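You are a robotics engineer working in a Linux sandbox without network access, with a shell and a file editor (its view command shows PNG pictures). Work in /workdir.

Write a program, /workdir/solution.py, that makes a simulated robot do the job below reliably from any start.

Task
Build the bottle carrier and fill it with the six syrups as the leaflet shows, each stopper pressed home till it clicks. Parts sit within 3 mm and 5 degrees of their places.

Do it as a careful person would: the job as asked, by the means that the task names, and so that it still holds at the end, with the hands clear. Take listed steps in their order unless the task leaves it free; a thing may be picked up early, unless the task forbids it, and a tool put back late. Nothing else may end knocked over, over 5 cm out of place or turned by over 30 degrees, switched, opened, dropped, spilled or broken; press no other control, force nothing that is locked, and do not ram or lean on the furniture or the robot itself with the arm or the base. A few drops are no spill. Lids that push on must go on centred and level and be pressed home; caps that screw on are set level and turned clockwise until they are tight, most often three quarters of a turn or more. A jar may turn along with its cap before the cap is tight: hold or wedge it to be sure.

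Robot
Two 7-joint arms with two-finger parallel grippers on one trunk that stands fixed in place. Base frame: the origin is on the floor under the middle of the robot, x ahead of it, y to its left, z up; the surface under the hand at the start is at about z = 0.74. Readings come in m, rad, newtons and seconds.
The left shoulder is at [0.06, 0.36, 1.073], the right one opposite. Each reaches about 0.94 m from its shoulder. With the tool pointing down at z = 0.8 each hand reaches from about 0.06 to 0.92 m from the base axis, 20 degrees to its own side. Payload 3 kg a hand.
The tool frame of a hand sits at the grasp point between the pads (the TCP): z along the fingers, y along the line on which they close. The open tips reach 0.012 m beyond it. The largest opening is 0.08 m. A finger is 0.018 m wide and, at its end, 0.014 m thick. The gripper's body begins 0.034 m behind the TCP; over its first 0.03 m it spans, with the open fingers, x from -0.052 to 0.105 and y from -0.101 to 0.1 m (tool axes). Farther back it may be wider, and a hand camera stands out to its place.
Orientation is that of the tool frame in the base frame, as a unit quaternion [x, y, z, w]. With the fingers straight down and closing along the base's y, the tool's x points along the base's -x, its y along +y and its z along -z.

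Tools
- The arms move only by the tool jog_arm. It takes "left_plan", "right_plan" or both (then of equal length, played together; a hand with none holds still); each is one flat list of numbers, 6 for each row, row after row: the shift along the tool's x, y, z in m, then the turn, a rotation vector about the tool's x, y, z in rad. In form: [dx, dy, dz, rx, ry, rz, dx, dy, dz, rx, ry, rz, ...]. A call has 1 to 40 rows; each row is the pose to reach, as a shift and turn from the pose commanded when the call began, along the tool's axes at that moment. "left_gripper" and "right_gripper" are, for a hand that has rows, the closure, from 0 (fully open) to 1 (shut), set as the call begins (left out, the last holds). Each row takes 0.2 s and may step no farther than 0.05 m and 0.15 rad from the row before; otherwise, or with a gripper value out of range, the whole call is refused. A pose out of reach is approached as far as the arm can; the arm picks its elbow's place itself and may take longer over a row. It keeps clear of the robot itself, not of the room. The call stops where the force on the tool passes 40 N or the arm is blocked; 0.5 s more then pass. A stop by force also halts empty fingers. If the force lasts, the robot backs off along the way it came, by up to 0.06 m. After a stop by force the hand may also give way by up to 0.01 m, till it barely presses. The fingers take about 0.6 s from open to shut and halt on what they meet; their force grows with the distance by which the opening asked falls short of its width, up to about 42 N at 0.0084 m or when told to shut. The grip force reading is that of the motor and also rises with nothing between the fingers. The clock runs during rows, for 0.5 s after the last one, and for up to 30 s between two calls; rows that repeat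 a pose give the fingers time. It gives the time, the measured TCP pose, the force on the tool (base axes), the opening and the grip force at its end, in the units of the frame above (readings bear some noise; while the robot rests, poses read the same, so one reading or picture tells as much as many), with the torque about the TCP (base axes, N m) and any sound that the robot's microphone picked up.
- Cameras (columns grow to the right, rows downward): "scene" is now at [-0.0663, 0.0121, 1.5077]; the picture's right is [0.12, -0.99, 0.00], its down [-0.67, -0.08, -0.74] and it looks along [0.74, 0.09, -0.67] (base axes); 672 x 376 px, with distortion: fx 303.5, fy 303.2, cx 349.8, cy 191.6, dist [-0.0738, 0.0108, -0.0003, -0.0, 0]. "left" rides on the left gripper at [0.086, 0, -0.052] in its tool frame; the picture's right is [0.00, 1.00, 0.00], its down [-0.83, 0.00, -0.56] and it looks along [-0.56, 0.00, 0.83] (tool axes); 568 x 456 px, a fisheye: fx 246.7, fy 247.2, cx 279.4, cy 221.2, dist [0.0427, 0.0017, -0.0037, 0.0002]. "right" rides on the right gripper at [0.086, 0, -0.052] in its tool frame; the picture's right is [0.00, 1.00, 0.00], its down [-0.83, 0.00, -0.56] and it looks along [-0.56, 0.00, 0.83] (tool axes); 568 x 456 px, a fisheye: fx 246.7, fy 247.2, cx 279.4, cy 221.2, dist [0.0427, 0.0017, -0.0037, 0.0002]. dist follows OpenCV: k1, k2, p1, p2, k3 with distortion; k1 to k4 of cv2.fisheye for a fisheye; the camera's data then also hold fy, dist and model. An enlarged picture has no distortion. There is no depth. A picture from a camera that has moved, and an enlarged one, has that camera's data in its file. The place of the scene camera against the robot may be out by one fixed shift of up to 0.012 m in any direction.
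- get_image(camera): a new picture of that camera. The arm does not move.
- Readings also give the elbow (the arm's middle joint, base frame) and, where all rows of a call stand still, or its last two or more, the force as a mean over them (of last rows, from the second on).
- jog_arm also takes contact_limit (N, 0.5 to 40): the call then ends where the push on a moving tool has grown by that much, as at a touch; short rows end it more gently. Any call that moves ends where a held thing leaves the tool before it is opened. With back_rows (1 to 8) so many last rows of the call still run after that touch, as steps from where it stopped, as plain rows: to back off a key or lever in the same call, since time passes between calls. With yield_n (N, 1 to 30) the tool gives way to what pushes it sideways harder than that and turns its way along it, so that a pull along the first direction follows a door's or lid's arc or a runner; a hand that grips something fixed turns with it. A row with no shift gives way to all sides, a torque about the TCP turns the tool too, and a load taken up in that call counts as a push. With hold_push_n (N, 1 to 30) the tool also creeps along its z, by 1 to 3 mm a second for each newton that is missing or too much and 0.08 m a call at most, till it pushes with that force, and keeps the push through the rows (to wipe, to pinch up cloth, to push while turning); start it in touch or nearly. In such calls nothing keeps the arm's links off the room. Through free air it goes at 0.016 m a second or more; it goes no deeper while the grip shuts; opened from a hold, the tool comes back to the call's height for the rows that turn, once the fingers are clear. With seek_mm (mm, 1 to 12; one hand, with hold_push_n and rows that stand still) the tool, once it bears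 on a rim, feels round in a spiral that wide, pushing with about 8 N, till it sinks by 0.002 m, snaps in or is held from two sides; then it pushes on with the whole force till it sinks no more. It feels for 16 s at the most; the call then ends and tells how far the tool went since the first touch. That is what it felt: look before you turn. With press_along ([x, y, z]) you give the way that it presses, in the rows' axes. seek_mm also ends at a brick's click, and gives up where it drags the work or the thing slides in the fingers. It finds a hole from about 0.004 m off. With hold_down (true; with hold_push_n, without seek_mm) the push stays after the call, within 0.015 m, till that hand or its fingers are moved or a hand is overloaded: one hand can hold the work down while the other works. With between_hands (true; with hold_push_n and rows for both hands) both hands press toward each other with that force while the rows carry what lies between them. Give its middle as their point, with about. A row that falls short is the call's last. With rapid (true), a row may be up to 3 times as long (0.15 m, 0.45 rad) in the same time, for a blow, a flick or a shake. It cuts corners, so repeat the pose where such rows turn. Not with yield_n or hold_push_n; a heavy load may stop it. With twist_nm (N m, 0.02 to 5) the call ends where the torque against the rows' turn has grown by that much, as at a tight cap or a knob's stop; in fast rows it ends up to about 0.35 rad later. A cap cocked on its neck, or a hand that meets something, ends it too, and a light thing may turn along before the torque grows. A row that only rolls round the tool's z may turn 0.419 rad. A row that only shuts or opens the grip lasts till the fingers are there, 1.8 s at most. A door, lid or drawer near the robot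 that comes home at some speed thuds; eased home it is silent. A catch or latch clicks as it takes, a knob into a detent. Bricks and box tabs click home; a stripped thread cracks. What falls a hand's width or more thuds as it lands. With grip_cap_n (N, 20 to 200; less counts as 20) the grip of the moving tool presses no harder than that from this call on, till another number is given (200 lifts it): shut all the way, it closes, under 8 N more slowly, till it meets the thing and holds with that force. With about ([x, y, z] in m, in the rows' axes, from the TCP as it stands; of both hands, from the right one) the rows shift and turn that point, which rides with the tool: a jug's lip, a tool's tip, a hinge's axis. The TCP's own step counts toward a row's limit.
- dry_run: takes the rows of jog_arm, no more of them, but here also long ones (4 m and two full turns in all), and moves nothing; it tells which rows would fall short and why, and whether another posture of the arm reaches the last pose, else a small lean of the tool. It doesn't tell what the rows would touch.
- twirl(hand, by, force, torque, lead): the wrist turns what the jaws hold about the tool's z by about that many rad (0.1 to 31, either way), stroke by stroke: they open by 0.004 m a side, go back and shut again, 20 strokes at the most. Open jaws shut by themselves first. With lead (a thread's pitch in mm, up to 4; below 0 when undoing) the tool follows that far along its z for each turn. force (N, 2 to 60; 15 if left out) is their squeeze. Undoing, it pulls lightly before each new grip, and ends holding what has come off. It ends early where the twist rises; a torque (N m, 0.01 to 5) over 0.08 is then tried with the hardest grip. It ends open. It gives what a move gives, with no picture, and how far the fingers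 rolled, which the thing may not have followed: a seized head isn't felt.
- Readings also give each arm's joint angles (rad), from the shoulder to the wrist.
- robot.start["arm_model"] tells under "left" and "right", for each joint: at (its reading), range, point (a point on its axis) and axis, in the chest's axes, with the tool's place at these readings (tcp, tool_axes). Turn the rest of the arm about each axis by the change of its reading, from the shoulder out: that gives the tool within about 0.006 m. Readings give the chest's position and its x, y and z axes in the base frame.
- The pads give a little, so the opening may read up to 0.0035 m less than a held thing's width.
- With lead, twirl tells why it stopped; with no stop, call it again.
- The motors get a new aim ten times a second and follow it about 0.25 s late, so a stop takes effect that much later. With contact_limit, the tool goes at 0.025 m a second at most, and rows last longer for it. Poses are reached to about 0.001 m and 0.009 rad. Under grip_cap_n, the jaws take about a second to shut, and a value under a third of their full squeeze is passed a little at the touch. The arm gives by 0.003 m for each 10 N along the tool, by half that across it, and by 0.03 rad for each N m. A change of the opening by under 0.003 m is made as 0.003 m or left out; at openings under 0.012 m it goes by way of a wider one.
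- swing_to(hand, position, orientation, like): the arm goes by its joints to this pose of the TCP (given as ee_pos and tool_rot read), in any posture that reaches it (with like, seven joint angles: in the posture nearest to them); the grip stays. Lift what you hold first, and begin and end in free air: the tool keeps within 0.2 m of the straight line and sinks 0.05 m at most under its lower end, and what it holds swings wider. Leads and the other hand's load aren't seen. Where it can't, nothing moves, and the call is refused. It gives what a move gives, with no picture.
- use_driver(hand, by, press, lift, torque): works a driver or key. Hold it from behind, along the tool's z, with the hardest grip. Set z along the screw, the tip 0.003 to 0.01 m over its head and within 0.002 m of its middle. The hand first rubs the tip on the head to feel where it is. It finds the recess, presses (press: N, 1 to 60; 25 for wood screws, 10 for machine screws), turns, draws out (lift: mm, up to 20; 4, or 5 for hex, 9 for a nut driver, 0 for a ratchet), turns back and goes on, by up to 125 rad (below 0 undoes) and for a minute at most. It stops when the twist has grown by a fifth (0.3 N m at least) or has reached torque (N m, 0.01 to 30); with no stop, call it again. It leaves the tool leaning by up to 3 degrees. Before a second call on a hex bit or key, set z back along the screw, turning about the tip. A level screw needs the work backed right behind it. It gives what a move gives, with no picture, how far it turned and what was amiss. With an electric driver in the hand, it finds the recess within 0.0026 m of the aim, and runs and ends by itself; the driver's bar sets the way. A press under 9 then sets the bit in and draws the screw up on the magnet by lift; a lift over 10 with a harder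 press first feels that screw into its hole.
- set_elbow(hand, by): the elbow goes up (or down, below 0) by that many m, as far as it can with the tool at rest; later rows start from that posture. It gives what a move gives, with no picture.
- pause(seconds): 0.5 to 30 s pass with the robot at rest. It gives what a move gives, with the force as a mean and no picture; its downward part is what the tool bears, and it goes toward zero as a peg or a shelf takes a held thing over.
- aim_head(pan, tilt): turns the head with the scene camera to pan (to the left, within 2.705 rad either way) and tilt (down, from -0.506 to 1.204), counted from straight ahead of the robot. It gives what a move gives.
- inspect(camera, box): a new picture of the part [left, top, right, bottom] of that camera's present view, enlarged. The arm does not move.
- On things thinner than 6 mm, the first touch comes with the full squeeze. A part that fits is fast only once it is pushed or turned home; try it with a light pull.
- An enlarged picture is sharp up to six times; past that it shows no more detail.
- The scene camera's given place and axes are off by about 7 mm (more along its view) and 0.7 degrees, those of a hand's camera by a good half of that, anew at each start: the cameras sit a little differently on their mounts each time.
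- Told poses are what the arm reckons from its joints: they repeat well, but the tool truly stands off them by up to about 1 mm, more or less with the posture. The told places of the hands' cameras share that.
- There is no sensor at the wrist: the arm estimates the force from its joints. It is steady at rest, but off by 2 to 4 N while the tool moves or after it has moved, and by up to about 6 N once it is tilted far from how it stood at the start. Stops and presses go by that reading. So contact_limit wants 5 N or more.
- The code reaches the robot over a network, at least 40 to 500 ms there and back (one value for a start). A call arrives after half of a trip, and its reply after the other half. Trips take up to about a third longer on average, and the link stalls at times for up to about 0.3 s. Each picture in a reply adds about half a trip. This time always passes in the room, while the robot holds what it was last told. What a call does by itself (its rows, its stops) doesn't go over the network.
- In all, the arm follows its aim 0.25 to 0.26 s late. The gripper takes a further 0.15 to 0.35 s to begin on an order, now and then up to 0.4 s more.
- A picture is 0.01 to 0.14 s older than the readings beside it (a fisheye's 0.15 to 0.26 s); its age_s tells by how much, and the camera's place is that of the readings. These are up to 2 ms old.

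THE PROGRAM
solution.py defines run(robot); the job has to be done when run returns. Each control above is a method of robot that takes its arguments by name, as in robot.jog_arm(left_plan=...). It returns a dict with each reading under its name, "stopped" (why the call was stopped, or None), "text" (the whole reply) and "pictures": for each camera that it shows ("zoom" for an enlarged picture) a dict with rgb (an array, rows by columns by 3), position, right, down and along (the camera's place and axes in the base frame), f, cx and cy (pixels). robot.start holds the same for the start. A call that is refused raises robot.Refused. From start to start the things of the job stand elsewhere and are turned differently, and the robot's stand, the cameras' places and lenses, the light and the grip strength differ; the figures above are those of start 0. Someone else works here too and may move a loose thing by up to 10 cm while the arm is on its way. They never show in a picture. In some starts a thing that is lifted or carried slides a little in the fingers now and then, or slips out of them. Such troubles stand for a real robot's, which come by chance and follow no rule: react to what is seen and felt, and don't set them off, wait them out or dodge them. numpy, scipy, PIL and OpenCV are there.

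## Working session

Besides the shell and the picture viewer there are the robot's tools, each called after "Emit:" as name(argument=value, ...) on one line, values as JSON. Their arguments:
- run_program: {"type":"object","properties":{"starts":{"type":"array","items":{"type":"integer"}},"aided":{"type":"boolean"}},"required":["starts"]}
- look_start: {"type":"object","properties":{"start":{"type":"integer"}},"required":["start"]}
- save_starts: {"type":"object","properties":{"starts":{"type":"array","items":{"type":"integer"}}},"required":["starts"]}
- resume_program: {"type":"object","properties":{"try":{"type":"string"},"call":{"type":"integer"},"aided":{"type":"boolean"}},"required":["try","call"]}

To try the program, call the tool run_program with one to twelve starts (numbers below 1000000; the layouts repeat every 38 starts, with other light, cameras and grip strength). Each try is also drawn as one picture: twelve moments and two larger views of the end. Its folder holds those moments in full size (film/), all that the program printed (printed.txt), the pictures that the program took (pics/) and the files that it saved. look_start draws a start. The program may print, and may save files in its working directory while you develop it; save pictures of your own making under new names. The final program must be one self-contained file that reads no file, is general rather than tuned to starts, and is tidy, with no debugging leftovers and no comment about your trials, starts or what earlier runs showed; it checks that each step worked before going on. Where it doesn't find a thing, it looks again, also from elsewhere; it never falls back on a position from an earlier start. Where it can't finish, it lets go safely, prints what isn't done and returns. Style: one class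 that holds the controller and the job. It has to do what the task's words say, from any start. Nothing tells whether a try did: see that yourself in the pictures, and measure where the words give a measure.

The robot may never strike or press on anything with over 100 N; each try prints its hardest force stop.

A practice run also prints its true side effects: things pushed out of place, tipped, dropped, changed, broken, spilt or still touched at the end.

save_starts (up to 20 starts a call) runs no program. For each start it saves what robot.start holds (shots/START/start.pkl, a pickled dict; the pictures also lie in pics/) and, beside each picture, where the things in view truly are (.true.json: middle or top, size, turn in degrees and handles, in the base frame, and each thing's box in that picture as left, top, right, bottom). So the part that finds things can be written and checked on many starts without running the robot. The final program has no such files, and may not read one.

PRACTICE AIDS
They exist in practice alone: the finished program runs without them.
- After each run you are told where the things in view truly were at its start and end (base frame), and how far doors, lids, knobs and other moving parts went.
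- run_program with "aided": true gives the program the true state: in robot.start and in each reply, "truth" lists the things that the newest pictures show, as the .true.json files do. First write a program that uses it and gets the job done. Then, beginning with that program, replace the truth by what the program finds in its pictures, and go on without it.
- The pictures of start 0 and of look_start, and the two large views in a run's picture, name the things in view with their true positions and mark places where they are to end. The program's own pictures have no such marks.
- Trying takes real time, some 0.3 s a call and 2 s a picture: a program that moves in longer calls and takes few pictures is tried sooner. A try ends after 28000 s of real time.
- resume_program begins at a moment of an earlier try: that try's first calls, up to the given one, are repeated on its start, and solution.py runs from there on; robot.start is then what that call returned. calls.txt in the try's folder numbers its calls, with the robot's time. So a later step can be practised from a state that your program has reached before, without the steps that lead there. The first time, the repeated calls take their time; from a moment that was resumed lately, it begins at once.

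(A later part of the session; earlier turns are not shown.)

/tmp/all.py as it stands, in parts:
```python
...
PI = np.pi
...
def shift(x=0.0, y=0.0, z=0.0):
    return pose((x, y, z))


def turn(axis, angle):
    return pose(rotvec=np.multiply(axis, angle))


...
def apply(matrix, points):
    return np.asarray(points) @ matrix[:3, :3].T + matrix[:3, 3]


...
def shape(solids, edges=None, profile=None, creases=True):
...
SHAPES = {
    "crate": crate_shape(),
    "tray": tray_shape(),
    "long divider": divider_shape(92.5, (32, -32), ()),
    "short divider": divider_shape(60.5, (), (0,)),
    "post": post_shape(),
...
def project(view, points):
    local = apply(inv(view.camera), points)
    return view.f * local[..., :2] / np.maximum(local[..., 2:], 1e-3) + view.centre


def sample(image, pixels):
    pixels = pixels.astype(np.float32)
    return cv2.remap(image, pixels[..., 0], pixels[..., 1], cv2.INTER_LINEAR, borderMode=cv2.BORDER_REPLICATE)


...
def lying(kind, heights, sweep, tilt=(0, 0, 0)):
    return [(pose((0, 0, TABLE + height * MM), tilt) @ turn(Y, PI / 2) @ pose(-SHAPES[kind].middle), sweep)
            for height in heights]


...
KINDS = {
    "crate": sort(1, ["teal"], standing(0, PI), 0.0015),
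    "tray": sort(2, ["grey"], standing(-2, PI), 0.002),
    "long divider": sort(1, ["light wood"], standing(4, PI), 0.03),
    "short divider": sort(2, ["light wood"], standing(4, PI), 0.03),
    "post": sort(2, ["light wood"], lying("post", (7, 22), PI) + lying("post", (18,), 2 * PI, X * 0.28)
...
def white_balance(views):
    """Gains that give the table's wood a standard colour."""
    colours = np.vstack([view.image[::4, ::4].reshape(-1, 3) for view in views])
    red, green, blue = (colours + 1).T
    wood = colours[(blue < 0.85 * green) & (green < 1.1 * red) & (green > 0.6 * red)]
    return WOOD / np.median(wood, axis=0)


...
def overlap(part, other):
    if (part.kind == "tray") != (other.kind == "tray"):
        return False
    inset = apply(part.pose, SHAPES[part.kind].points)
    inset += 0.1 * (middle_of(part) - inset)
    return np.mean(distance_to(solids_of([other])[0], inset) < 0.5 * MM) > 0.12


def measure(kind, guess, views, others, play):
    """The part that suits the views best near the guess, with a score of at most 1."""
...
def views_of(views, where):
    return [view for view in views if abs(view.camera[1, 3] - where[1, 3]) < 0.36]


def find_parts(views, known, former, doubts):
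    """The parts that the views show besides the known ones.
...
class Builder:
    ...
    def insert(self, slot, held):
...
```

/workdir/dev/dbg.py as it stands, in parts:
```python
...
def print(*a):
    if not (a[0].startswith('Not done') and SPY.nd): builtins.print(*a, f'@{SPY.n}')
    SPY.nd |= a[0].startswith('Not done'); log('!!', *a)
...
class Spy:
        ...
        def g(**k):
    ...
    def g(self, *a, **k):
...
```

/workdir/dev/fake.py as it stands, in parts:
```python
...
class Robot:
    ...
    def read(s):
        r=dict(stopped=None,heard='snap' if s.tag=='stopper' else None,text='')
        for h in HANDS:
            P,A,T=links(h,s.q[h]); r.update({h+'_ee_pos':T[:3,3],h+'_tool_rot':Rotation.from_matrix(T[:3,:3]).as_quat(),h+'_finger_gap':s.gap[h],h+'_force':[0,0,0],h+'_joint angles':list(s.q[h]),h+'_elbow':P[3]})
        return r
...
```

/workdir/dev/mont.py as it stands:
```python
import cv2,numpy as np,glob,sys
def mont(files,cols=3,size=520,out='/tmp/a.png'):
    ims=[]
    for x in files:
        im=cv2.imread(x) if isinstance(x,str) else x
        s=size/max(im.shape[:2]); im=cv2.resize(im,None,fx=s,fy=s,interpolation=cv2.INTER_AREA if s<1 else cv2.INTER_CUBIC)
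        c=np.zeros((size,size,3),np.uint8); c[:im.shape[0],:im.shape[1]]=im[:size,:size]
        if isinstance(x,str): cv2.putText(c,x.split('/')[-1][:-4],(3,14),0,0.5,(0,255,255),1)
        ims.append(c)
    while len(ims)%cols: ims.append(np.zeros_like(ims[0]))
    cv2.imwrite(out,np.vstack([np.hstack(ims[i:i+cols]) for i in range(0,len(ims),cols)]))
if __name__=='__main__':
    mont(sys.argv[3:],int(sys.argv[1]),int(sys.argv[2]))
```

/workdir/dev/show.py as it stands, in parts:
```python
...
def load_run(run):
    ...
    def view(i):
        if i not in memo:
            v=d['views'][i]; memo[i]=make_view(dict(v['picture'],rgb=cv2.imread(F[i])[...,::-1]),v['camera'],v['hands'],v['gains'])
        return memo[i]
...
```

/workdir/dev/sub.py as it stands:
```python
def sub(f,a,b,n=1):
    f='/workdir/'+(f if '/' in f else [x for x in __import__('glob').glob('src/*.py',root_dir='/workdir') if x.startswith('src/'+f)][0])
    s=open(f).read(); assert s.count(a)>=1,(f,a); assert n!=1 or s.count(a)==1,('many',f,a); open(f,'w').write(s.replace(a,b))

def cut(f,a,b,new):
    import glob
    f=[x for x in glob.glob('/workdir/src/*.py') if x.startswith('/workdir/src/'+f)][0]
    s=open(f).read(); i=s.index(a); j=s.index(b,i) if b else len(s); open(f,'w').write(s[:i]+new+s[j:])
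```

```bash
cd /workdir/dev && cat dbg.py show.py fake.py det.py why.py res.py sm.py lg.sh; cat ../build.sh; ls ../runs | tail -40; nproc
```

```text
# ---- development layer
import pickle, time, json, builtins, traceback, copy
np.set_printoptions(precision=4, suppress=True, linewidth=200)
LOGF = open('log.txt', 'w')
def log(*a):
    builtins.print(*a, file=LOGF, flush=True)
def print(*a):
    if not (a[0].startswith('Not done') and SPY.nd): builtins.print(*a, f'@{SPY.n}')
    SPY.nd |= a[0].startswith('Not done'); log('!!', *a)
def fmt(T): return f"{(T[:3,3]*1000).round(1)}{(rotvec_of(T)*1000).round(0)}".replace('  ', ' ')
SPY = Record(near=None, nd=False, n=0, truth=None, clock=0, views=[], fits=[], states={}, reads=[])
class Spy:
    def __init__(s, robot): s.r = robot; s.start = robot.start; SPY.truth = robot.start.get('truth')
    def __getattr__(s, name):
        f = getattr(s.r, name)
        if name == 'Refused': return f
        def g(**k):
            r = f(**k); SPY.n += 1; SPY.truth = r.get('truth', SPY.truth); SPY.clock = r.get('clock', SPY.clock)
            if name != 'inspect': SPY.reads.append(dict({a: b for a, b in r.items() if a not in ('pictures', 'text', 'truth', 'arm_model')}, n=SPY.n, name=name, moved=[h for h in HANDS if h + '_plan' in k or k.get('hand') == h]))
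            if name in ('set_elbow', 'swing_to'):
                h = k['hand']; T = pose(r[h+'_ee_pos'], Rotation.from_quat(r[h+'_tool_rot']).as_rotvec())
                sw = min(np.arange(-2, 2.4, .02), key=lambda a: norm(arm_posture(h, T, a)[0] - r[h+'_elbow']))
                log(f"#{SPY.n} t{SPY.clock} {h[0]} {name} {k.get('by', 0):.3f} -> swivel {np.degrees(sw):.0f} {r[h+'_ee_pos']} q{r[h+'_joint angles']}", r['stopped'] or '', *[l for l in r['text'].split('\n') if l and not l.startswith(('clock', 'left', 'right', 'chest', 'head', 'truth'))])
            if name == 'jog_arm':
                for h in HANDS:
                    if h + '_plan' in k:
                        o = {a.replace('contact_limit', 'cl').replace(h + '_gripper', 'g'): round(b, 2) if isinstance(b, float) else b for a, b in k.items() if 'plan' not in a and 'along' not in a}
                        known = ('clock', 'left', 'right', 'chest', 'head', 'truth')
                        extra = [l.replace('the force on the tool changed by as much as was asked', 'TOUCH').split('; the commanded')[0] for l in r['text'].split('\n') if l and not l.startswith(known)]
                        log(f"#{SPY.n} t{SPY.clock} {h[0]} n{len(k[h+'_plan'])//6} {r[h+'_ee_pos']} F{r[h+'_force']} g{r[h+'_finger_gap']*1000:.1f}/{r[h+'_finger_force']}".replace(', ', ' '), o or '', *extra)
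            return r
        return g
_make_view, _fit = make_view, fit
def make_view(picture, camera, hands, gains=1.0):
    v = _make_view(picture, camera, hands, gains); v.n = len(SPY.views)
    SPY.views.append(dict(picture={k: picture[k] for k in ('f', 'cx', 'cy')}, camera=camera, hands=hands, gains=gains, call=SPY.n))
    return v
def fit(model, guess, views, spread, pivot=None, others=(), search=True):
    where, share = _fit(model, guess, views, spread, pivot, others, search)
    who = [f.name for f in traceback.extract_stack()]
    if 'find_parts' not in who and 'calibrate' not in who and 'survey' not in who:
        kind = next(k for k, m in SHAPES.items() if m is model)
        SPY.fits.append(dict(kind=kind, guess=guess, views=[v.n for v in views], spread=spread, pivot=pivot, others=union(*others) if others else None, where=where, share=share))
        P = pose(apply(guess, model.middle)) if pivot is None else pivot
        line = f"   fit{len(SPY.fits)-1} {kind} {'side ' if 'side_view' in who else '' if 'sight_rod' in who else 'in hand ' if pivot is not None else ''}{share:.2f} d{fmt(inv(P) @ where @ inv(guess) @ P)}"
        if 'sight' not in who and 'sight_load' not in who: log(line)
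        elif SPY.near is None: SPY.near = line, share
        else: log(line + ' FAR' if share > SPY.near[1] + (0.03 if 'sight' in who else 0.12) else SPY.near[0]); SPY.near = None
    return where, share
def traced(name):
    f = getattr(Builder, name)
    def g(self, *a, **k):
        if name in ('place_crate', 'fill'):
            SPY.states[SPY.n] = copy.deepcopy({k: v for k, v in vars(self).items() if k not in ('robot', 'lenses')}); SPY.states[SPY.n]['readings'].pop('pictures', None); SPY.states[SPY.n]['lenses'] = self.lenses
        d = [getattr(x, 'kind', x if isinstance(x, str) else '') for x in a]
        if name == 'pick': p = a[0]; d = [p.hand, p.part.kind, f'cost {p.cost:.2f} slope {np.degrees(p.held.slope):.0f}', (p.held.pose[:3, 3] * 1000).round(1), tool_coords(p.hand, p.start @ p.held.pose).round(2), f'stretch {stretch(p.hand, p.start @ p.held.pose):.3f}']
        log('==', name, f'@{SPY.n}', *d)
        r = f(self, *a, **k)
        if name == 'survey': log('  ', *[f"{p.kind[:5]}{(middle_of(p)*1000).round().astype(int)}{p.match*p.score**.5:.2f}" for p in self.parts])
        return r
    setattr(Builder, name, g)
for _n in ('survey', 'place_crate', 'watch', 'pick', 'hand_over', 'insert', 'fill', 'put_down', 'press', 'review', 'carry_crate', 'drag_clear'):
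    if hasattr(Builder, _n): traced(_n)
def verdict(b):
    T = b.robot.get_image(camera='scene').get('truth')
    if not T: return
    T = T['things'] if isinstance(T, dict) else T
    c = next(t for t in T if 'crate' in t['name']); C = pose(np.array(c['centre']) - Z * .03, Z * np.radians(c['yaw']))
    if C[1, 0] < 0: C = C @ turn(Z, PI)
    out = []
    for t in T:
        S = [s for s in b.slots if s.kind in t['name'] and not s.on and (s.kind != 'bottle' or s.colour in t['name'])]
        if S:
            e = min((apply(inv(C), t['centre']) - apply(s.place, SHAPES[s.kind].middle) + Z * .0025 * (s.kind == 'bottle') for s in S), key=norm) * 1000
            out.append(f"{S[0].kind[:2]}{norm(e):.1f}" + (str(e.round(1)) if norm(e) > 1.9 else ''))
    log('TRUE', *out)
def finish(b):
    try: verdict(b)
    except Exception: log(traceback.format_exc())
    for p in b.parts:
        if p.kind != 'tray' and b.crate is not None: log('end', p.kind, fmt(inv(b.crate.pose) @ p.pose))
    pickle.dump(dict(views=SPY.views, fits=SPY.fits, states=SPY.states, reads=SPY.reads), open('views.pkl', 'wb'))
def run(robot):
    b = Builder(Spy(robot))
    try: job(b)
    except Exception: log(traceback.format_exc()); builtins.print(traceback.format_exc()[-400:])
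    finish(b)
def job(b): b.build()
from lib import *
def draw(view,items,others=()):
    im=np.clip(view.image,0,255).astype(np.uint8)[...,::-1].copy()
    for model,where,col in items:
        _,px,_=visible_edges(model,where,view,others)
        for u,v in px: cv2.circle(im,(int(round(u*16)),int(round(v*16))),14,col,-1,cv2.LINE_AA,4)
    return im
NONE=block((0,0),(0,0),(-90,-90))
def fmt(T): return f"{(T[:3,3]*1000).round(2)} {(rotvec_of(T)*1000).round(1)}"
def zoom_files(run): return sorted(glob.glob(f'/workdir/runs/{run}/pics/*_zoom.png'),key=lambda f:int(f.split('/')[-1].split('_')[0]))
def load_views(run,sel=None):
    d=pickle.load(open(f'/workdir/runs/{run}/views.pkl','rb')); out=[]; F=zoom_files(run)
    for i,(v,f) in enumerate(zip(d['views'],F)):
        if sel is None or i in sel: out.append(make_view(dict(v['picture'],rgb=cv2.imread(f)[...,::-1]),v['camera'],v['hands']))
    return out
def survey_views(s):
    vs=load_views(f'009_start{s}',range(4,10)); out=[]
    for grp in (vs[:3],vs[3:]):
        g=white_balance(grp)
        for v in grp:
            v.image=(v.image*g).astype(np.float32); v.least=max(2.2,3*np.percentile(np.abs(v.image[2:]-v.image[:-2]).max(2),35)); v.distances=edge_distances(v.image,v.least); v.g=g; out.append(v)
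    return out
def at(kind,c,z,x): return axes(c,z,x)@pose(-SHAPES[kind].middle)
def true_pose(t):
    n=t['name']; a=np.radians(t['yaw']); e=np.array([np.cos(a),np.sin(a),0]); c=np.array(t['centre'])
    kind=next(k for k in ('crate','long divider','short divider','bottle','stopper','post','peg','rod') if k in n)
    if kind in('post','peg','rod'): return kind,at(kind,c,e,Z)
    if kind=='bottle': return kind,pose((c[0],c[1],t['foot_top_z'][0]))
    return kind,at(kind,c,Z,e)
def truth(s):
    T={}
    for c in ('scene','left','right'):
        for t in json.load(open(f'/workdir/shots/{s}/pics/000_{c}.true.json'))['things']: T[t['name'],tuple(t['centre'])]=t
    return list(T.values())
def bgr(v): return np.clip(v.image,0,255).astype(np.uint8)[...,::-1].copy()
def load_run(run):
    if '_' not in run: run=os.path.basename(sorted(glob.glob(f'/workdir/runs/{int(run):03d}_*'))[0])
    d=pickle.load(open(f'/workdir/runs/{run}/views.pkl','rb')); F=zoom_files(run); F=F[len(F)-len(d['views']):]; memo={}
    def view(i):
        if i not in memo:
            v=d['views'][i]; memo[i]=make_view(dict(v['picture'],rgb=cv2.imread(F[i])[...,::-1]),v['camera'],v['hands'],v['gains'])
        return memo[i]
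    return d,view
# kinematic stand-in: runs the whole job on surveyed layouts without physics or vision
from arm import *
import lib
class Robot:
    class Refused(Exception): pass
    def __init__(s):
        s.q={h:np.array(MODEL[h]['at']) for h in HANDS}; s.cmd={h:links(h,s.q[h])[2] for h in HANDS}; s.gap={h:.08 for h in HANDS}; s.t=0; s.n=0; s.ne=0; s.worst={}; s.tag=''
        s.start=dict(s.read(),pictures=None)
    def read(s):
        r=dict(stopped=None,heard='snap' if s.tag=='stopper' else None,text='')
        for h in HANDS:
            P,A,T=links(h,s.q[h]); r.update({h+'_ee_pos':T[:3,3],h+'_tool_rot':Rotation.from_matrix(T[:3,:3]).as_quat(),h+'_finger_gap':s.gap[h],h+'_force':[0,0,0],h+'_joint angles':list(s.q[h]),h+'_elbow':P[3]})
        return r
    def note(s,k,v):
        if v<s.worst.get(k,(9,))[0]: s.worst[k]=(v,s.tag+str(s.idx))
    def jog_arm(s,**k):
        for h in HANDS:
            if h+'_plan' not in k: continue
            if h+'_gripper' in k: s.gap[h]=max((1-k[h+'_gripper'])*.08,s.width if k[h+'_gripper']==1 else 0)
            base=s.cmd[h]; rows=np.reshape(k[h+'_plan'],(-1,6)); s.t+=.2*len(rows)+.6; s.n+=1; assert len(rows)<=40
            for r in rows:
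                G=base@pose(r[:3],r[3:]); d=inv(s.cmd[h])@G; assert norm(d[:3,3])<=.05 and norm(rotvec_of(d))<=.15,d
                far=norm(d[:3,3])>.003 or norm(rotvec_of(d))>.01
                s.cmd[h]=G; s.q[h]=goto(h,s.q[h],G); R=np.array(MODEL[h]['range'])
                if not far: continue
                m=np.minimum(s.q[h]-R[:,0],R[:,1]-s.q[h])
                for j in range(7): s.note(f'q{j+1}',m[j])
                parts=[p for p in s.b.parts if not any(p is l for l in s.b.loads.values()) and p.kind!='tray']
                s.note('fore',distance_to(forearm(h,s.q[h]),np.vstack([apply(p.pose,SHAPES[p.kind].points[::2]) for p in parts])).min())
                s.note('hand',clearance(s.b.obstacles(),apply(G,HAND_POINTS)))
                sw=swivel(h,s.q[h]); s.note('sw-',sw/100); s.note('sw+',-sw/100)
        return s.read()
    def swing_to(s,hand,position,orientation,like):
        G=pose(position,Rotation.from_quat(orientation).as_rotvec()); q=np.array(like)
        q=follow(hand,q,G); s.q[hand]=q; s.cmd[hand]=G; return s.read()
    def set_elbow(s,hand,by):
        G=s.cmd[hand]; z=links(hand,s.q[hand])[0][3][2]+by; sg=np.sign(swivel(hand,s.q[hand]))
        sw=min(np.arange(0,2,.02),key=lambda a:abs(arm_posture(hand,G,sg*a)[0][2]-z)); s.q[hand]=set_swivel(hand,s.q[hand],sg*np.degrees(sw)); s.t+=2; s.n+=1; s.ne+=1; return s.read()
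class B(Builder):
    def look(s,*a): return None
    def sight(s,*a): return True
    def sight_load(s,*a): return True
    def close_on(s,hand,part,held): s.robot.width=held.width; Builder.close_on(s,hand,part,held)
    def pick(s,p): s.robot.out.append(f"{p.part.kind[:2]}{p.cost:.1f}/{np.degrees(p.held.slope):.0f}"+(f'k{p.skew}' if p.skew else '')); Builder.pick(s,p)
    def side_view(s,p): return None
    def sight_rod(s,*a): return True
    def press(s,slot,part,held,beyond): s.robot.width=0; Builder.press(s,slot,part,held,beyond); part.pose=s.matching(slot,part.pose)
lib.fit=lambda m,g,*a,**k:(g,1.0); lib.log=lambda *a:0; lib.fmt=fmt
def play(parts,verbose=True):
    r=Robot(); b=B(r); r.b=b; r.out=[]; r.idx=0; b.parts=parts; b.crate=b.parts[0]; t0=time.time()
    try:
        b.empty_hands(); b.park('left'); b.park('right'); r.worst={}; b.place_crate()
        for r.idx,sl in enumerate(b.slots): r.tag=sl.kind; b.fill(sl)
    except Mishap as m: r.out.append(f'XXX {m}')
    print(*r.out,f'{r.t:.0f}s/{r.n}/e{r.ne}/{time.time()-t0:.0f}s'); print('    ',*[f'{k}:{v*(1000 if k in("fore","hand") else 100):.0f}@{t}' for k,(v,t) in r.worst.items() if k[0]!='q' or v<.25])
if __name__=='__main__':
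  for s in map(int,sys.argv[1:]):
    parts=pickle.load(open(f'/workdir/dev/parts{s}.pkl','rb'))
    for p in parts: p.pose=shift(z=max(0.0,TABLE-apply(p.pose,SHAPES[p.kind].points)[:,2].min()))@p.pose
    print(s,end=' '); play(parts)
from show import *
import lib
ims=[]; R={}; ALL=[]
_measure=lib.measure
def spy(*a,**k):
    p=_measure(*a,**k); p.raw=p.score; ALL.append(p); return p
lib.measure=spy
for s in map(int,sys.argv[1:]):
    ALL.clear()
    vs=survey_views(s); t0=time.time(); parts=find_parts(vs,[],[],[]); print('start',s,round(time.time()-t0,1),'s',len(parts),end='; ')
    pickle.dump(parts,open(f'/workdir/dev/parts{s}.pkl','wb'))
    TT=[(t,*true_pose(t)) for t in truth(s)]
    for kind in KINDS:
        mine=[p for p in parts if p.kind==kind]
        rej=[p for p in ALL if p.kind==kind and not any(p is q or overlap(p,q) for q in parts)]
        err=[min([norm(middle_of(p)-t['centre']) for p in mine]+[9])*1000 for t,k,W in TT if k==kind]
        flip=[round(float(min(mine,key=lambda p:norm(middle_of(p)-t['centre'])).pose[:3,2]@W[:3,2])) for t,k,W in TT if k==kind and k in('post','peg') and mine]
        R.setdefault(kind,[]).append(f"{min([p.score for p in mine]+[1]):.2f}/{max([p.score for p in rej]+[0]):.2f}/{max(err+[0]):.1f}"+('' if all(f==1 for f in flip) else '!FLIP'))
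    if len(parts)<23:
        for p in ALL:
            if p.kind=='peg': print('\n   ',(middle_of(p)*1000).round(),round(p.score,2),round(p.raw,2),end='')
    for v in (vs[1],vs[4]): ims.append(draw(v,[(SHAPES[p.kind],p.pose,(255,0,255)) for p in parts]))
print()
for k,v in R.items(): print(k[:8].ljust(8),*v)
mont(ims,4,480)
# python3 dev/why.py RUN CALL : why the plans at that saved state fail
from show import *
d,view=load_run(sys.argv[1]); st=d['states'][int(sys.argv[2])]; b=Builder.__new__(Builder); vars(b).update(st)
sl=b.open_slots()[0]; goal=b.goal(sl); print(sl.kind,sl.hand,'crate',fmt(b.crate.pose))
def tell(hand,T,w,around):
    return f"st{stretch(hand,T):.3f} arm{arm_cost(hand,T):.1f} fing{1000*clearance(around, apply(T, finger_points(w + SLACK)), 0.004):.1f} body{1000*clearance(around, apply(T, HAND_POINTS), 0.015):.1f} fore{1000*clearance(around, forearm_points(hand,T), 0.04):.0f}"
for p in b.loose_parts(sl):
    print('part',fmt(p.pose))
    for held in FITTINGS[sl.kind].grasps:
        print(' grasp',held.pose[:3,3]*1000,round(np.degrees(held.slope)),held.pose[0,0].round(2))
        for nm,W,around in (('pick',variants(p.kind,p.pose),b.obstacles()),('goal',variants(p.kind,goal),union(b.obstacles(p),placed(SHAPES[p.kind].solids,goal)))):
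            W=sorted(W,key=lambda w:arm_cost(sl.hand,w@held.pose))[:2]
            print('    ',nm,' | '.join(tell(sl.hand,w@held.pose,held.width,around) for w in W))
# python3 dev/res.py RUN CALL [code] : builds solution.py that goes on from the state saved at that call
import sys,pickle,base64,glob,os,subprocess,json,zlib
sys.path.insert(0,'/workdir/dev')
from show import *
run=sys.argv[1]
if '_' not in run: run=os.path.basename(sorted(glob.glob(f'/workdir/runs/{int(run):03d}_*'))[0])
d=pickle.load(open(f'/workdir/runs/{run}/views.pkl','rb'))
if len(sys.argv)<3: print({k:sum(s.part is not None for s in v['slots']) for k,v in d['states'].items()}); sys.exit()
st=d['states'][int(sys.argv[2])]
if 'lenses' not in st: st['lenses']=pickle.load(open(f"/workdir/shots/{run.split('start')[1]}/start.pkl",'rb'))['pictures']
st['lenses']={h:{k:(np.zeros(v.shape,np.uint8) if k=='rgb' else v) for k,v in st['lenses'][h].items()} for h in HANDS}
st['readings'].pop('pictures',None)
open('/workdir/dev/_res.py','w').write(f'''
import base64, zlib
def run(robot):
    b = Builder.__new__(Builder); vars(b).update(pickle.loads(zlib.decompress(base64.b64decode({base64.b64encode(zlib.compress(pickle.dumps(st)))!r}))))
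    b.robot = Spy(robot); vars(b).setdefault('clicks', 0); SPY.n = {sys.argv[2]}
    for s, t in zip(b.slots, leaflet()):
        for k, v in vars(t).items():
            if k not in ('on', 'part', 'locked'): setattr(s, k, v)
    try:
        {sys.argv[3] if len(sys.argv)>3 else '[b.fill(s) for s in b.open_slots()]'}
    except Exception: log(traceback.format_exc()); builtins.print(traceback.format_exc()[-300:])
    finish(b)
''')
subprocess.run(['/workdir/build.sh','dev/dbg.py','dev/_res.py']); print(run,sys.argv[2])
# python3 dev/sm.py RUN : one line of events for each slot of each start of the run
import sys,glob,re
for f in sorted(glob.glob(f'/workdir/runs/{int(sys.argv[1]):03d}_*/log.txt')):
    out=[]; peak=0
    for l in open(f):
        if l.startswith('== fill'): out.append('| '+l.split()[3][:2]+l.split()[2])
        elif l.startswith('== hand_over'): out.append('H')
        elif l.startswith('TRUE'): out.append('\n    '+l.strip())
        elif l.startswith('== drag'): out.append('DRAG')
        elif l.startswith('== press'): out.append('P')
        elif l.startswith('== put_down'): out.append('DOWN')
        elif l.startswith('!! Trouble'): out.append('<<'+l[12:70].strip()+'>>')
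        elif l.startswith('error'):
            v=[float(x) for x in re.findall(r'-?\d+\.\d*',l)]
            if 'False' in l or max(map(abs,v[:3]))>1.4 or max(map(abs,v[3:]))>25: out.append(('?' if 'False' in l else 'e')+str(v).replace(' ',''))
        elif l.startswith('#'):
            if 'seek_mm' in l: out.append('S')
            elif 'TOUCH' in l: out.append('t')
            if 'leant' in l or 'left the tool' in l or 'thud' in l or 'blocked' in l: out.append('!'+l.split()[0]+re.sub(r'.*g[-\d.]+/[-\d.]+ ','',l.strip())[:80])
        elif 'in hand' in l and 'fit' in l:
            v=[float(x) for x in re.findall(r'-?\d+\.\d*',l)]
            if max(map(abs,v[1:4]))>3 or max(map(abs,v[4:]))>45 or v[0]<.55: out.append('h'+str(v).replace(' ',''))
    print(f.split('/')[-2],' '.join(out).replace('.0,',',').replace('.0]',']'))
#!/bin/bash
# dev/lg.sh RUN from_call to_call : part of a log
f=$(ls -d /workdir/runs/$1*/ | head -1)log.txt
awk -v a=$2 -v b=$3 '/^#/{n=substr($1,2)+0} n>=a && n<=b' $f | grep -v '^ *File\|\^\^\|~~\|^end' | sed 's/  */ /g; s/ t[0-9.]* / /; s/\[ /[/g' | cut -c1-${4:-230}
#!/bin/bash
# ./build.sh [dev files...]  -> solution.py
cd /workdir && cat src/[a-z]_*.py "$@" > solution.py && python3 -m py_compile solution.py && wc -l solution.py
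008_start1
009_start0
009_start10
009_start15
009_start19
009_start2
009_start3
009_start6
009_start8
010_start0
011_start0
012_start0
013_start0
014_start0
014_start2
014_start6
015_start0
015_start6
016_start6
017_start6
018_start6
019_start0
019_start10
019_start15
019_start3
020_start10
021_start1
021_start2
021_start4
021_start5
021_start6
021_start7
022_start46
022_start47
022_start49
022_start5
022_start50
022_start51
022_start52
022_start6
2
```

View /tmp/a.png

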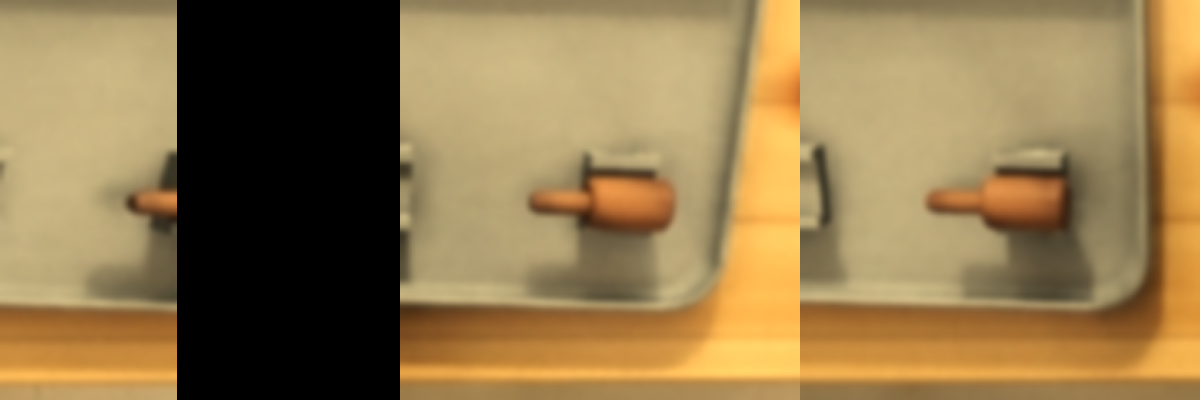

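```bash
cd /workdir/dev && cat lib.py | head -30; cat > hsv.py <<'EOF'
# colours seen on the surveyed dark parts, and on the table, for all runs
from show import *
import lib
for run in sorted(glob.glob('/workdir/runs/02[12]_*'))+sorted(glob.glob('/workdir/runs/019_*')):
    run=os.path.basename(run)
    try: d,view=load_run(run)
    except Exception as e: print(run,e); continue
    if not d['states']: continue
    k=min(d['states']); st=d['states'][k]
    idx=[i for i,v in enumerate(d['views']) if v['call']<=k and v['camera'][2,3]>1.05 and abs(v['picture']['f'])<700]
    vs=[]
    for h,grp in (('left',idx[:3]),('right',idx[3:6])):
        G=[view(i) for i in grp]; g=white_balance(G)
        for v in G: v.image=(v.image*g).astype(np.float32); vs.append(v)
    out=[]
    parts=[p for p in st['parts'] if p.kind in('peg','rod')]+[p for p in st['parts'] if p.kind=='stopper'][:1]+[p for p in st['parts'] if p.kind=='post'][:1]
    if run=='022_start50':
        p=measure('peg',lying('peg',(21,),0)[0][0],vs,[],1e-3)
    for p in parts:
        px=[]
        for v in views_of(vs,p.pose):
            s=project(v,apply(p.pose,SHAPES[p.kind].core)); ok=((s>0)&(s<v.image.shape[1::-1])).all(1); px.append(sample(v.image,s[None])[0,ok])
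        t=cv2.cvtColor(np.vstack(px)[None]/255,cv2.COLOR_RGB2HSV)[0]
        q=np.percentile(t,[10,90],axis=0)
        out.append(f"{p.kind[:3]} h{q[0,0]:.0f}-{q[1,0]:.0f} s{q[0,1]:.2f}-{q[1,1]:.2f} v{q[0,2]:.2f}-{q[1,2]:.2f}")
    print(run[4:],*out,sep=' | ')
EOF
python3 hsv.py
```

```text
import glob,pickle,json,sys,time,os
sys.path.insert(0,'/workdir/dev')
_src=''.join(open(f).read() for f in sorted(glob.glob('/workdir/src/[a-z]_*.py'))); open('/tmp/all.py','w').write(_src); exec(compile(_src,'/tmp/all.py','exec'),globals())
from mont import mont
np.set_printoptions(precision=4,suppress=True,linewidth=170)Traceback (most recent call last):
  File "/workdir/dev/hsv.py", line 23, in <module>
    t=cv2.cvtColor(np.vstack(px)[None]/255,cv2.COLOR_RGB2HSV)[0]
      ~~~~~~~~~~~~^^^^^^^^^^^^^^^^^^^^^^^^^^^^^^^^^^^^^^^^^^^
cv2.error: OpenCV(4.12.0) /io/opencv/modules/imgproc/src/color.cpp:199: error: (-215:Assertion failed) !_src.empty() in function 'cvtColor'
```

```bash
cd /workdir/dev && python3 - <<'EOF'
from show import *
d,view=load_run('022_start50')
for i,v in enumerate(d['views'][:14]): print(i,v['call'],v['camera'][:3,3],round(v['picture']['f']),v['gains'])
print(list(d['states']))
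d,view=load_run('019_start0')
for i,v in enumerate(d['views'][:12]): print(i,v['call'],v['camera'][:3,3],round(v['picture']['f']),v['gains'])
print(list(d['states']))
EOF
```

```text
0 1 [0.4867 0.3274 1.1168] 545 [1. 1. 1.]
1 2 [0.4867 0.3274 1.1168] 543 [1. 1. 1.]
2 3 [ 0.572  -0.1241  1.0999] 545 [1. 1. 1.]
3 4 [ 0.572  -0.1241  1.0999] 543 [1. 1. 1.]
4 16 [0.7417 0.1523 1.1717] 364 [1. 1. 1.]
5 20 [0.7415 0.3529 1.1719] 365 [1. 1. 1.]
6 24 [0.7419 0.5535 1.1722] 365 [1. 1. 1.]
7 34 [0.7411 0.0402 1.1756] 370 [1. 1. 1.]
8 37 [ 0.7412 -0.1794  1.1751] 370 [1. 1. 1.]
9 40 [ 0.7419 -0.4     1.1744] 369 [1. 1. 1.]
10 49 [0.6725 0.2219 1.1722] 376 [1.3332 1.4247 1.3146]
11 53 [0.6722 0.423  1.1719] 375 [1.3332 1.4247 1.3146]
12 57 [0.6722 0.6218 1.1726] 375 [1.3332 1.4247 1.3146]
13 66 [ 0.6705 -0.0295  1.1759] 378 [1.1828 1.2112 1.0646]
[74, 91, 120, 200, 229, 260, 288, 312, 337, 361, 385, 411, 433, 455, 477, 504, 527, 551, 612, 657, 704, 731, 763, 795, 827]
0 1 [0.4752 0.364  1.1   ] 565 [1. 1. 1.]
1 2 [0.4752 0.364  1.1   ] 564 [1. 1. 1.]
2 3 [ 0.4654 -0.1648  1.1366] 565 [1. 1. 1.]
3 4 [ 0.4654 -0.1648  1.1366] 564 [1. 1. 1.]
4 15 [0.737  0.1493 1.1716] 360 [1. 1. 1.]
5 19 [0.7352 0.3498 1.1724] 362 [1. 1. 1.]
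6 23 [0.7364 0.5514 1.1719] 359 [1. 1. 1.]
7 32 [0.7346 0.0379 1.1704] 363 [1. 1. 1.]
8 35 [ 0.735  -0.183   1.1702] 363 [1. 1. 1.]
9 38 [ 0.7343 -0.4027  1.1697] 362 [1. 1. 1.]
10 46 [0.7698 0.2434 0.8864] 182 [1.4136 1.5357 1.5812]
11 55 [0.5797 0.23   0.8969] 188 [1.4136 1.5357 1.5812]
[38, 55, 85, 116, 147, 174, 196, 219, 241, 263, 285, 309, 331, 353, 377, 399, 425, 451, 497, 542, 566, 603, 642, 679, 715, 753, 790, 828]
```

```bash
cd /workdir && ls runs/022_start50 | head; ls shots; cd dev; cat > hsv.py <<'EOF'
# colours seen on the surveyed dark parts, and on the table, for all runs
from show import *
import lib
def first_views(run):
    d,view=load_run(run); vs=[]
    for grp in (range(4,7),range(7,10)):
        G=[view(i) for i in grp]; g=white_balance(G)
        for v in G: v.image=(v.image*g).astype(np.float32); v.least*=g.mean(); vs.append(v)
    return d,vs
RUNS=[os.path.basename(r) for r in sorted(glob.glob('/workdir/runs/02[12]_*'))+sorted(glob.glob('/workdir/runs/019_*'))]
if __name__=='__main__':
  for run in RUNS:
    try: d,vs=first_views(run)
    except Exception as e: print(run,e); continue
    if not d['states']: continue
    k=min(d['states']); st=d['states'][k]
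    out=[]
    parts=[p for p in st['parts'] if p.kind in('peg','rod')]+[p for p in st['parts'] if p.kind=='stopper'][:1]+[p for p in st['parts'] if p.kind=='post'][:1]
    if run=='022_start50':
        parts.append(max((measure('peg',shift(.654,-.29)@turn(Z,a)@lying('peg',(21,),0)[0][0],vs[3:],[],4e-3) for a in (PI/2,-PI/2)),key=lambda p:p.share))
    for p in parts:
        px=[]
        for v in views_of(vs,p.pose):
            s=project(v,apply(p.pose,SHAPES[p.kind].core)); ok=((s>0)&(s<v.image.shape[1::-1])).all(1); px.append(sample(v.image,s[None])[0,ok])
        t=cv2.cvtColor(np.vstack(px)[None]/255,cv2.COLOR_RGB2HSV)[0]
        q=np.percentile(t,[10,90],axis=0)
        out.append(f"{p.kind[:3]} h{q[0,0]:.0f}-{q[1,0]:.0f} s{q[0,1]:.2f}-{q[1,1]:.2f} v{q[0,2]:.2f}-{q[1,2]:.2f}".replace('0.','.'))
    print(run[4:],*out,sep=' | ')
EOF
python3 hsv.py
```

```text
calls.txt
film
film.png
log.txt
pics
printed.txt
solution.py
views.pkl
0
1
10
11
12
13
14
15
16
17
18
19
2
3
4
5
6
7
8
9
start1 | rod h21-25 s.52-.63 v.34-.54 | peg h23-26 s.46-.62 v.41-.62 | peg h22-26 s.45-.60 v.44-.60 | sto h21-24 s.49-.62 v.32-.50 | pos h36-39 s.44-.54 v.68-.90
start2 | rod h21-32 s.45-.65 v.27-.55 | peg h23-25 s.56-.63 v.44-.55 | peg h21-25 s.56-.61 v.32-.51 | sto h21-24 s.48-.64 v.33-.52 | pos h34-37 s.48-.58 v.61-.86
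start4 | rod h21-24 s.51-.64 v.25-.53 | peg h21-23 s.53-.62 v.34-.53 | peg h21-24 s.56-.62 v.31-.56 | sto h22-26 s.47-.63 v.30-.51 | pos h34-37 s.47-.58 v.72-.92Traceback (most recent call last):
  File "/workdir/dev/hsv.py", line 25, in <module>
    t=cv2.cvtColor(np.vstack(px)[None]/255,cv2.COLOR_RGB2HSV)[0]
      ~~~~~~~~~~~~^^^^^^^^^^^^^^^^^^^^^^^^^^^^^^^^^^^^^^^^^^^
cv2.error: OpenCV(4.12.0) /io/opencv/modules/imgproc/src/color.cpp:199: error: (-215:Assertion failed) !_src.empty() in function 'cvtColor'
```

```bash
cd /workdir/dev && python3 - <<'EOF'
s=open('hsv.py').read()
s=s.replace("""    for grp in (range(4,7),range(7,10)):""","""    I=[i for i,v in enumerate(d['views']) if v['camera'][2,3]>1.16 and v['picture']['f']<450 and abs(v['camera'][0,3]-.74)<.02][:6]
    for grp in (I[:3],I[3:]):""")
open('hsv.py','w').write(s)
EOF
python3 hsv.py 2>&1 | tail -20
```

```text
start1 | rod h21-25 s.52-.63 v.34-.54 | peg h23-26 s.46-.62 v.41-.62 | peg h22-26 s.45-.60 v.44-.60 | sto h21-24 s.49-.62 v.32-.50 | pos h36-39 s.44-.54 v.68-.90
start2 | rod h21-32 s.45-.65 v.27-.55 | peg h23-25 s.56-.63 v.44-.55 | peg h21-25 s.56-.61 v.32-.51 | sto h21-24 s.48-.64 v.33-.52 | pos h34-37 s.48-.58 v.61-.86
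start4 | rod h21-24 s.51-.64 v.25-.53 | peg h21-23 s.53-.62 v.34-.53 | peg h21-24 s.56-.62 v.31-.56 | sto h22-26 s.47-.63 v.30-.51 | pos h34-37 s.47-.58 v.72-.92
start5 | rod h23-27 s.52-.67 v.17-.45 | peg h23-25 s.55-.61 v.43-.54 | peg h22-25 s.55-.60 v.27-.54 | sto h22-24 s.43-.58 v.31-.52 | pos h35-38 s.48-.62 v.58-.91
start6 | rod h23-27 s.53-.64 v.36-.54 | peg h23-27 s.57-.62 v.39-.55 | peg h23-27 s.58-.64 v.37-.58 | sto h22-27 s.53-.67 v.29-.52 | pos h37-38 s.47-.54 v.80-.88
start7 | rod h25-28 s.54-.65 v.43-.63 | peg h25-30 s.50-.63 v.49-.73 | peg h27-30 s.50-.64 v.61-.75 | sto h23-26 s.55-.65 v.34-.45 | pos h38-39 s.40-.51 v.91-.98
start46 | rod h22-25 s.57-.68 v.29-.51 | peg h23-27 s.53-.61 v.45-.61 | peg h24-27 s.51-.62 v.49-.61 | sto h22-24 s.48-.63 v.27-.47 | pos h37-39 s.46-.55 v.77-.92
start47 | rod h23-26 s.56-.66 v.31-.50 | peg h23-26 s.59-.63 v.32-.51 | peg h24-26 s.58-.63 v.40-.59 | sto h22-26 s.49-.64 v.38-.51 | pos h36-38 s.49-.57 v.75-.87
start49 | rod h22-26 s.53-.65 v.29-.48 | peg h24-28 s.58-.65 v.52-.70 | peg h26-28 s.53-.63 v.57-.73 | sto h22-26 s.49-.61 v.37-.51 | pos h35-38 s.45-.55 v.80-.94
start5 | rod h23-25 s.52-.66 v.26-.48 | peg h22-25 s.56-.61 v.29-.50 | peg h23-25 s.56-.61 v.40-.57 | sto h23-25 s.47-.62 v.36-.53 | pos h35-38 s.49-.59 v.62-.90
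start50 | rod h24-28 s.59-.67 v.42-.66 | peg h24-29 s.61-.66 v.51-.77 | sto h25-27 s.46-.59 v.31-.43 | pos h40-44 s.48-.57 v1.00-1.12 | peg h26-30 s.58-.65 v.62-.84
start51 | rod h24-27 s.55-.65 v.35-.55 | peg h25-28 s.53-.63 v.43-.63 | peg h26-29 s.52-.64 v.51-.67 | sto h24-28 s.50-.64 v.28-.49 | pos h36-38 s.43-.52 v.57-.91
start52 | rod h22-26 s.54-.63 v.37-.54 | peg h25-27 s.48-.61 v.49-.66 | peg h23-27 s.50-.61 v.43-.62 | sto h22-23 s.46-.60 v.34-.44 | pos h36-38 s.45-.53 v.78-.92
start6 | rod h23-27 s.53-.64 v.35-.53 | peg h23-27 s.57-.62 v.40-.54 | peg h23-27 s.59-.65 v.36-.59 | sto h22-26 s.56-.67 v.36-.58 | pos h36-39 s.51-.59 v.76-.83
start0 | rod h24-27 s.53-.66 v.33-.54 | peg h26-31 s.52-.66 v.48-.68 | peg h23-30 s.49-.64 v.42-.63 | sto h22-24 s.53-.60 v.37-.44 | pos h39-41 s.51-.62 v.75-.98
start10 | rod h22-24 s.51-.62 v.29-.48 | peg h22-24 s.53-.60 v.37-.48 | peg h22-25 s.56-.62 v.30-.54 | sto h22-25 s.40-.58 v.31-.48 | pos h32-37 s.49-.68 v.56-.86
start15 | rod h23-26 s.48-.59 v.35-.52 | peg h24-26 s.48-.60 v.40-.58 | peg h24-26 s.48-.56 v.44-.55 | sto h22-24 s.46-.61 v.32-.44 | pos h35-38 s.48-.55 v.77-.85
start3 | rod h22-25 s.54-.68 v.26-.51 | peg h24-25 s.57-.66 v.46-.58 | peg h22-25 s.59-.64 v.30-.52 | sto h22-24 s.51-.62 v.33-.48 | pos h34-37 s.49-.59 v.61-.90
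```

```bash
cd /workdir/dev && python3 - <<'EOF'
import sys; sys.path.insert(0,'/workdir/dev')
from sub import sub,cut
sub('d','"dark wood": ((8, 31), (0.3, 0.85), (0, 0.72))','"dark wood": ((8, 31.5), (0.3, 0.85), (0, 0.95))')
EOF
cat > det2.py <<'EOF'
# survey check on the first six overviews of earlier runs; saves parts<layout>.pkl
from hsv import *
ALL=[]; _measure=lib.measure
def spy(*a,**k):
    p=_measure(*a,**k); ALL.append(p); return p
lib.measure=spy
for run in sys.argv[1:] or RUNS:
    ALL.clear(); d,vs=first_views(run); parts=find_parts(vs,[],[],[]); L=int(run.split('start')[1])%38
    if len(parts)==23: pickle.dump(parts,open(f'/workdir/dev/parts{L}.pkl','wb'))
    q=lambda p:p.match*p.score**.5
    print(run,len(parts),*[f"{kind[:4]} {min([q(p) for p in parts if p.kind==kind]+[9]):.2f}/{max([q(p) for p in ALL if p.kind==kind and not any(p is o or overlap(p,o) for o in parts)]+[0]):.2f}".replace('0.','.') for kind in KINDS],flush=True)
EOF
(python3 det2.py 021_start1 021_start4 021_start7 022_start46 022_start47 022_start49 022_start5 > /tmp/d1.txt 2>&1 &); sleep 1; python3 det2.py 022_start50 022_start51 022_start52 022_start6 019_start0 019_start10 019_start15 019_start3 021_start2; cat /tmp/d1.txt
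```

```text
022_start50 23 crat .71/.13 tray .51/.17 long .67/.39 shor .60/.45 post .78/.43 rod .72/.00 bott .68/.25 stop .60/.35 peg .63/.00
022_start51 23 crat .74/.00 tray .46/.11 long .61/.26 shor .61/.24 post .69/.51 rod .66/.00 bott .57/.26 stop .71/.32 peg .59/.40
022_start52 23 crat .79/.00 tray .56/.14 long .68/.37 shor .68/.00 post .74/.36 rod .72/.47 bott .59/.25 stop .62/.34 peg .63/.37
022_start6 23 crat .68/.00 tray .48/.17 long .69/.40 shor .66/.40 post .70/.40 rod .66/.44 bott .63/.23 stop .64/.31 peg .57/.00
019_start0 23 crat .80/.00 tray .50/.09 long .73/.38 shor .71/.38 post .73/.47 rod .72/.00 bott .58/.29 stop .69/.37 peg .64/.45
019_start10 23 crat .81/.00 tray .57/.06 long .72/.32 shor .67/.36 post .74/.39 rod .69/.29 bott .64/.29 stop .68/.32 peg .55/.00
019_start15 23 crat .79/.00 tray .52/.13 long .69/.34 shor .70/.38 post .71/.44 rod .67/.47 bott .57/.22 stop .67/.33 peg .61/.39
019_start3 23 crat .72/.00 tray .47/.16 long .61/.33 shor .62/.39 post .73/.41 rod .66/.45 bott .69/.21 stop .66/.30 peg .56/.38
021_start2 23 crat .79/.00 tray .50/.10 long .63/.37 shor .61/.42 post .79/.47 rod .68/.30 bott .62/.21 stop .70/.33 peg .58/.00
021_start1 23 crat .81/.00 tray .52/.17 long .71/.34 shor .71/.38 post .74/.50 rod .69/.43 bott .64/.26 stop .70/.31 peg .65/.31
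021_start4 23 crat .82/.00 tray .53/.10 long .70/.46 shor .70/.47 post .68/.51 rod .73/.37 bott .65/.28 stop .66/.35 peg .57/.00
021_start7 23 crat .78/.00 tray .47/.16 long .70/.32 shor .63/.33 post .69/.43 rod .72/.27 bott .56/.28 stop .62/.28 peg .61/.46
022_start46 23 crat .82/.00 tray .56/.07 long .66/.37 shor .63/.41 post .66/.45 rod .72/.46 bott .67/.25 stop .63/.37 peg .60/.00
022_start47 23 crat .82/.00 tray .55/.15 long .69/.27 shor .65/.31 post .72/.38 rod .71/.44 bott .64/.21 stop .67/.32 peg .61/.42
022_start49 23 crat .78/.00 tray .56/.11 long .68/.41 shor .70/.46 post .74/.41 rod .71/.44 bott .61/.37 stop .62/.51 peg .61/.36
022_start5 23 crat .79/.00 tray .49/.09 long .69/.43 shor .70/.48 post .80/.42 rod .70/.46 bott .67/.27 stop .68/.48 peg .54/.39
```

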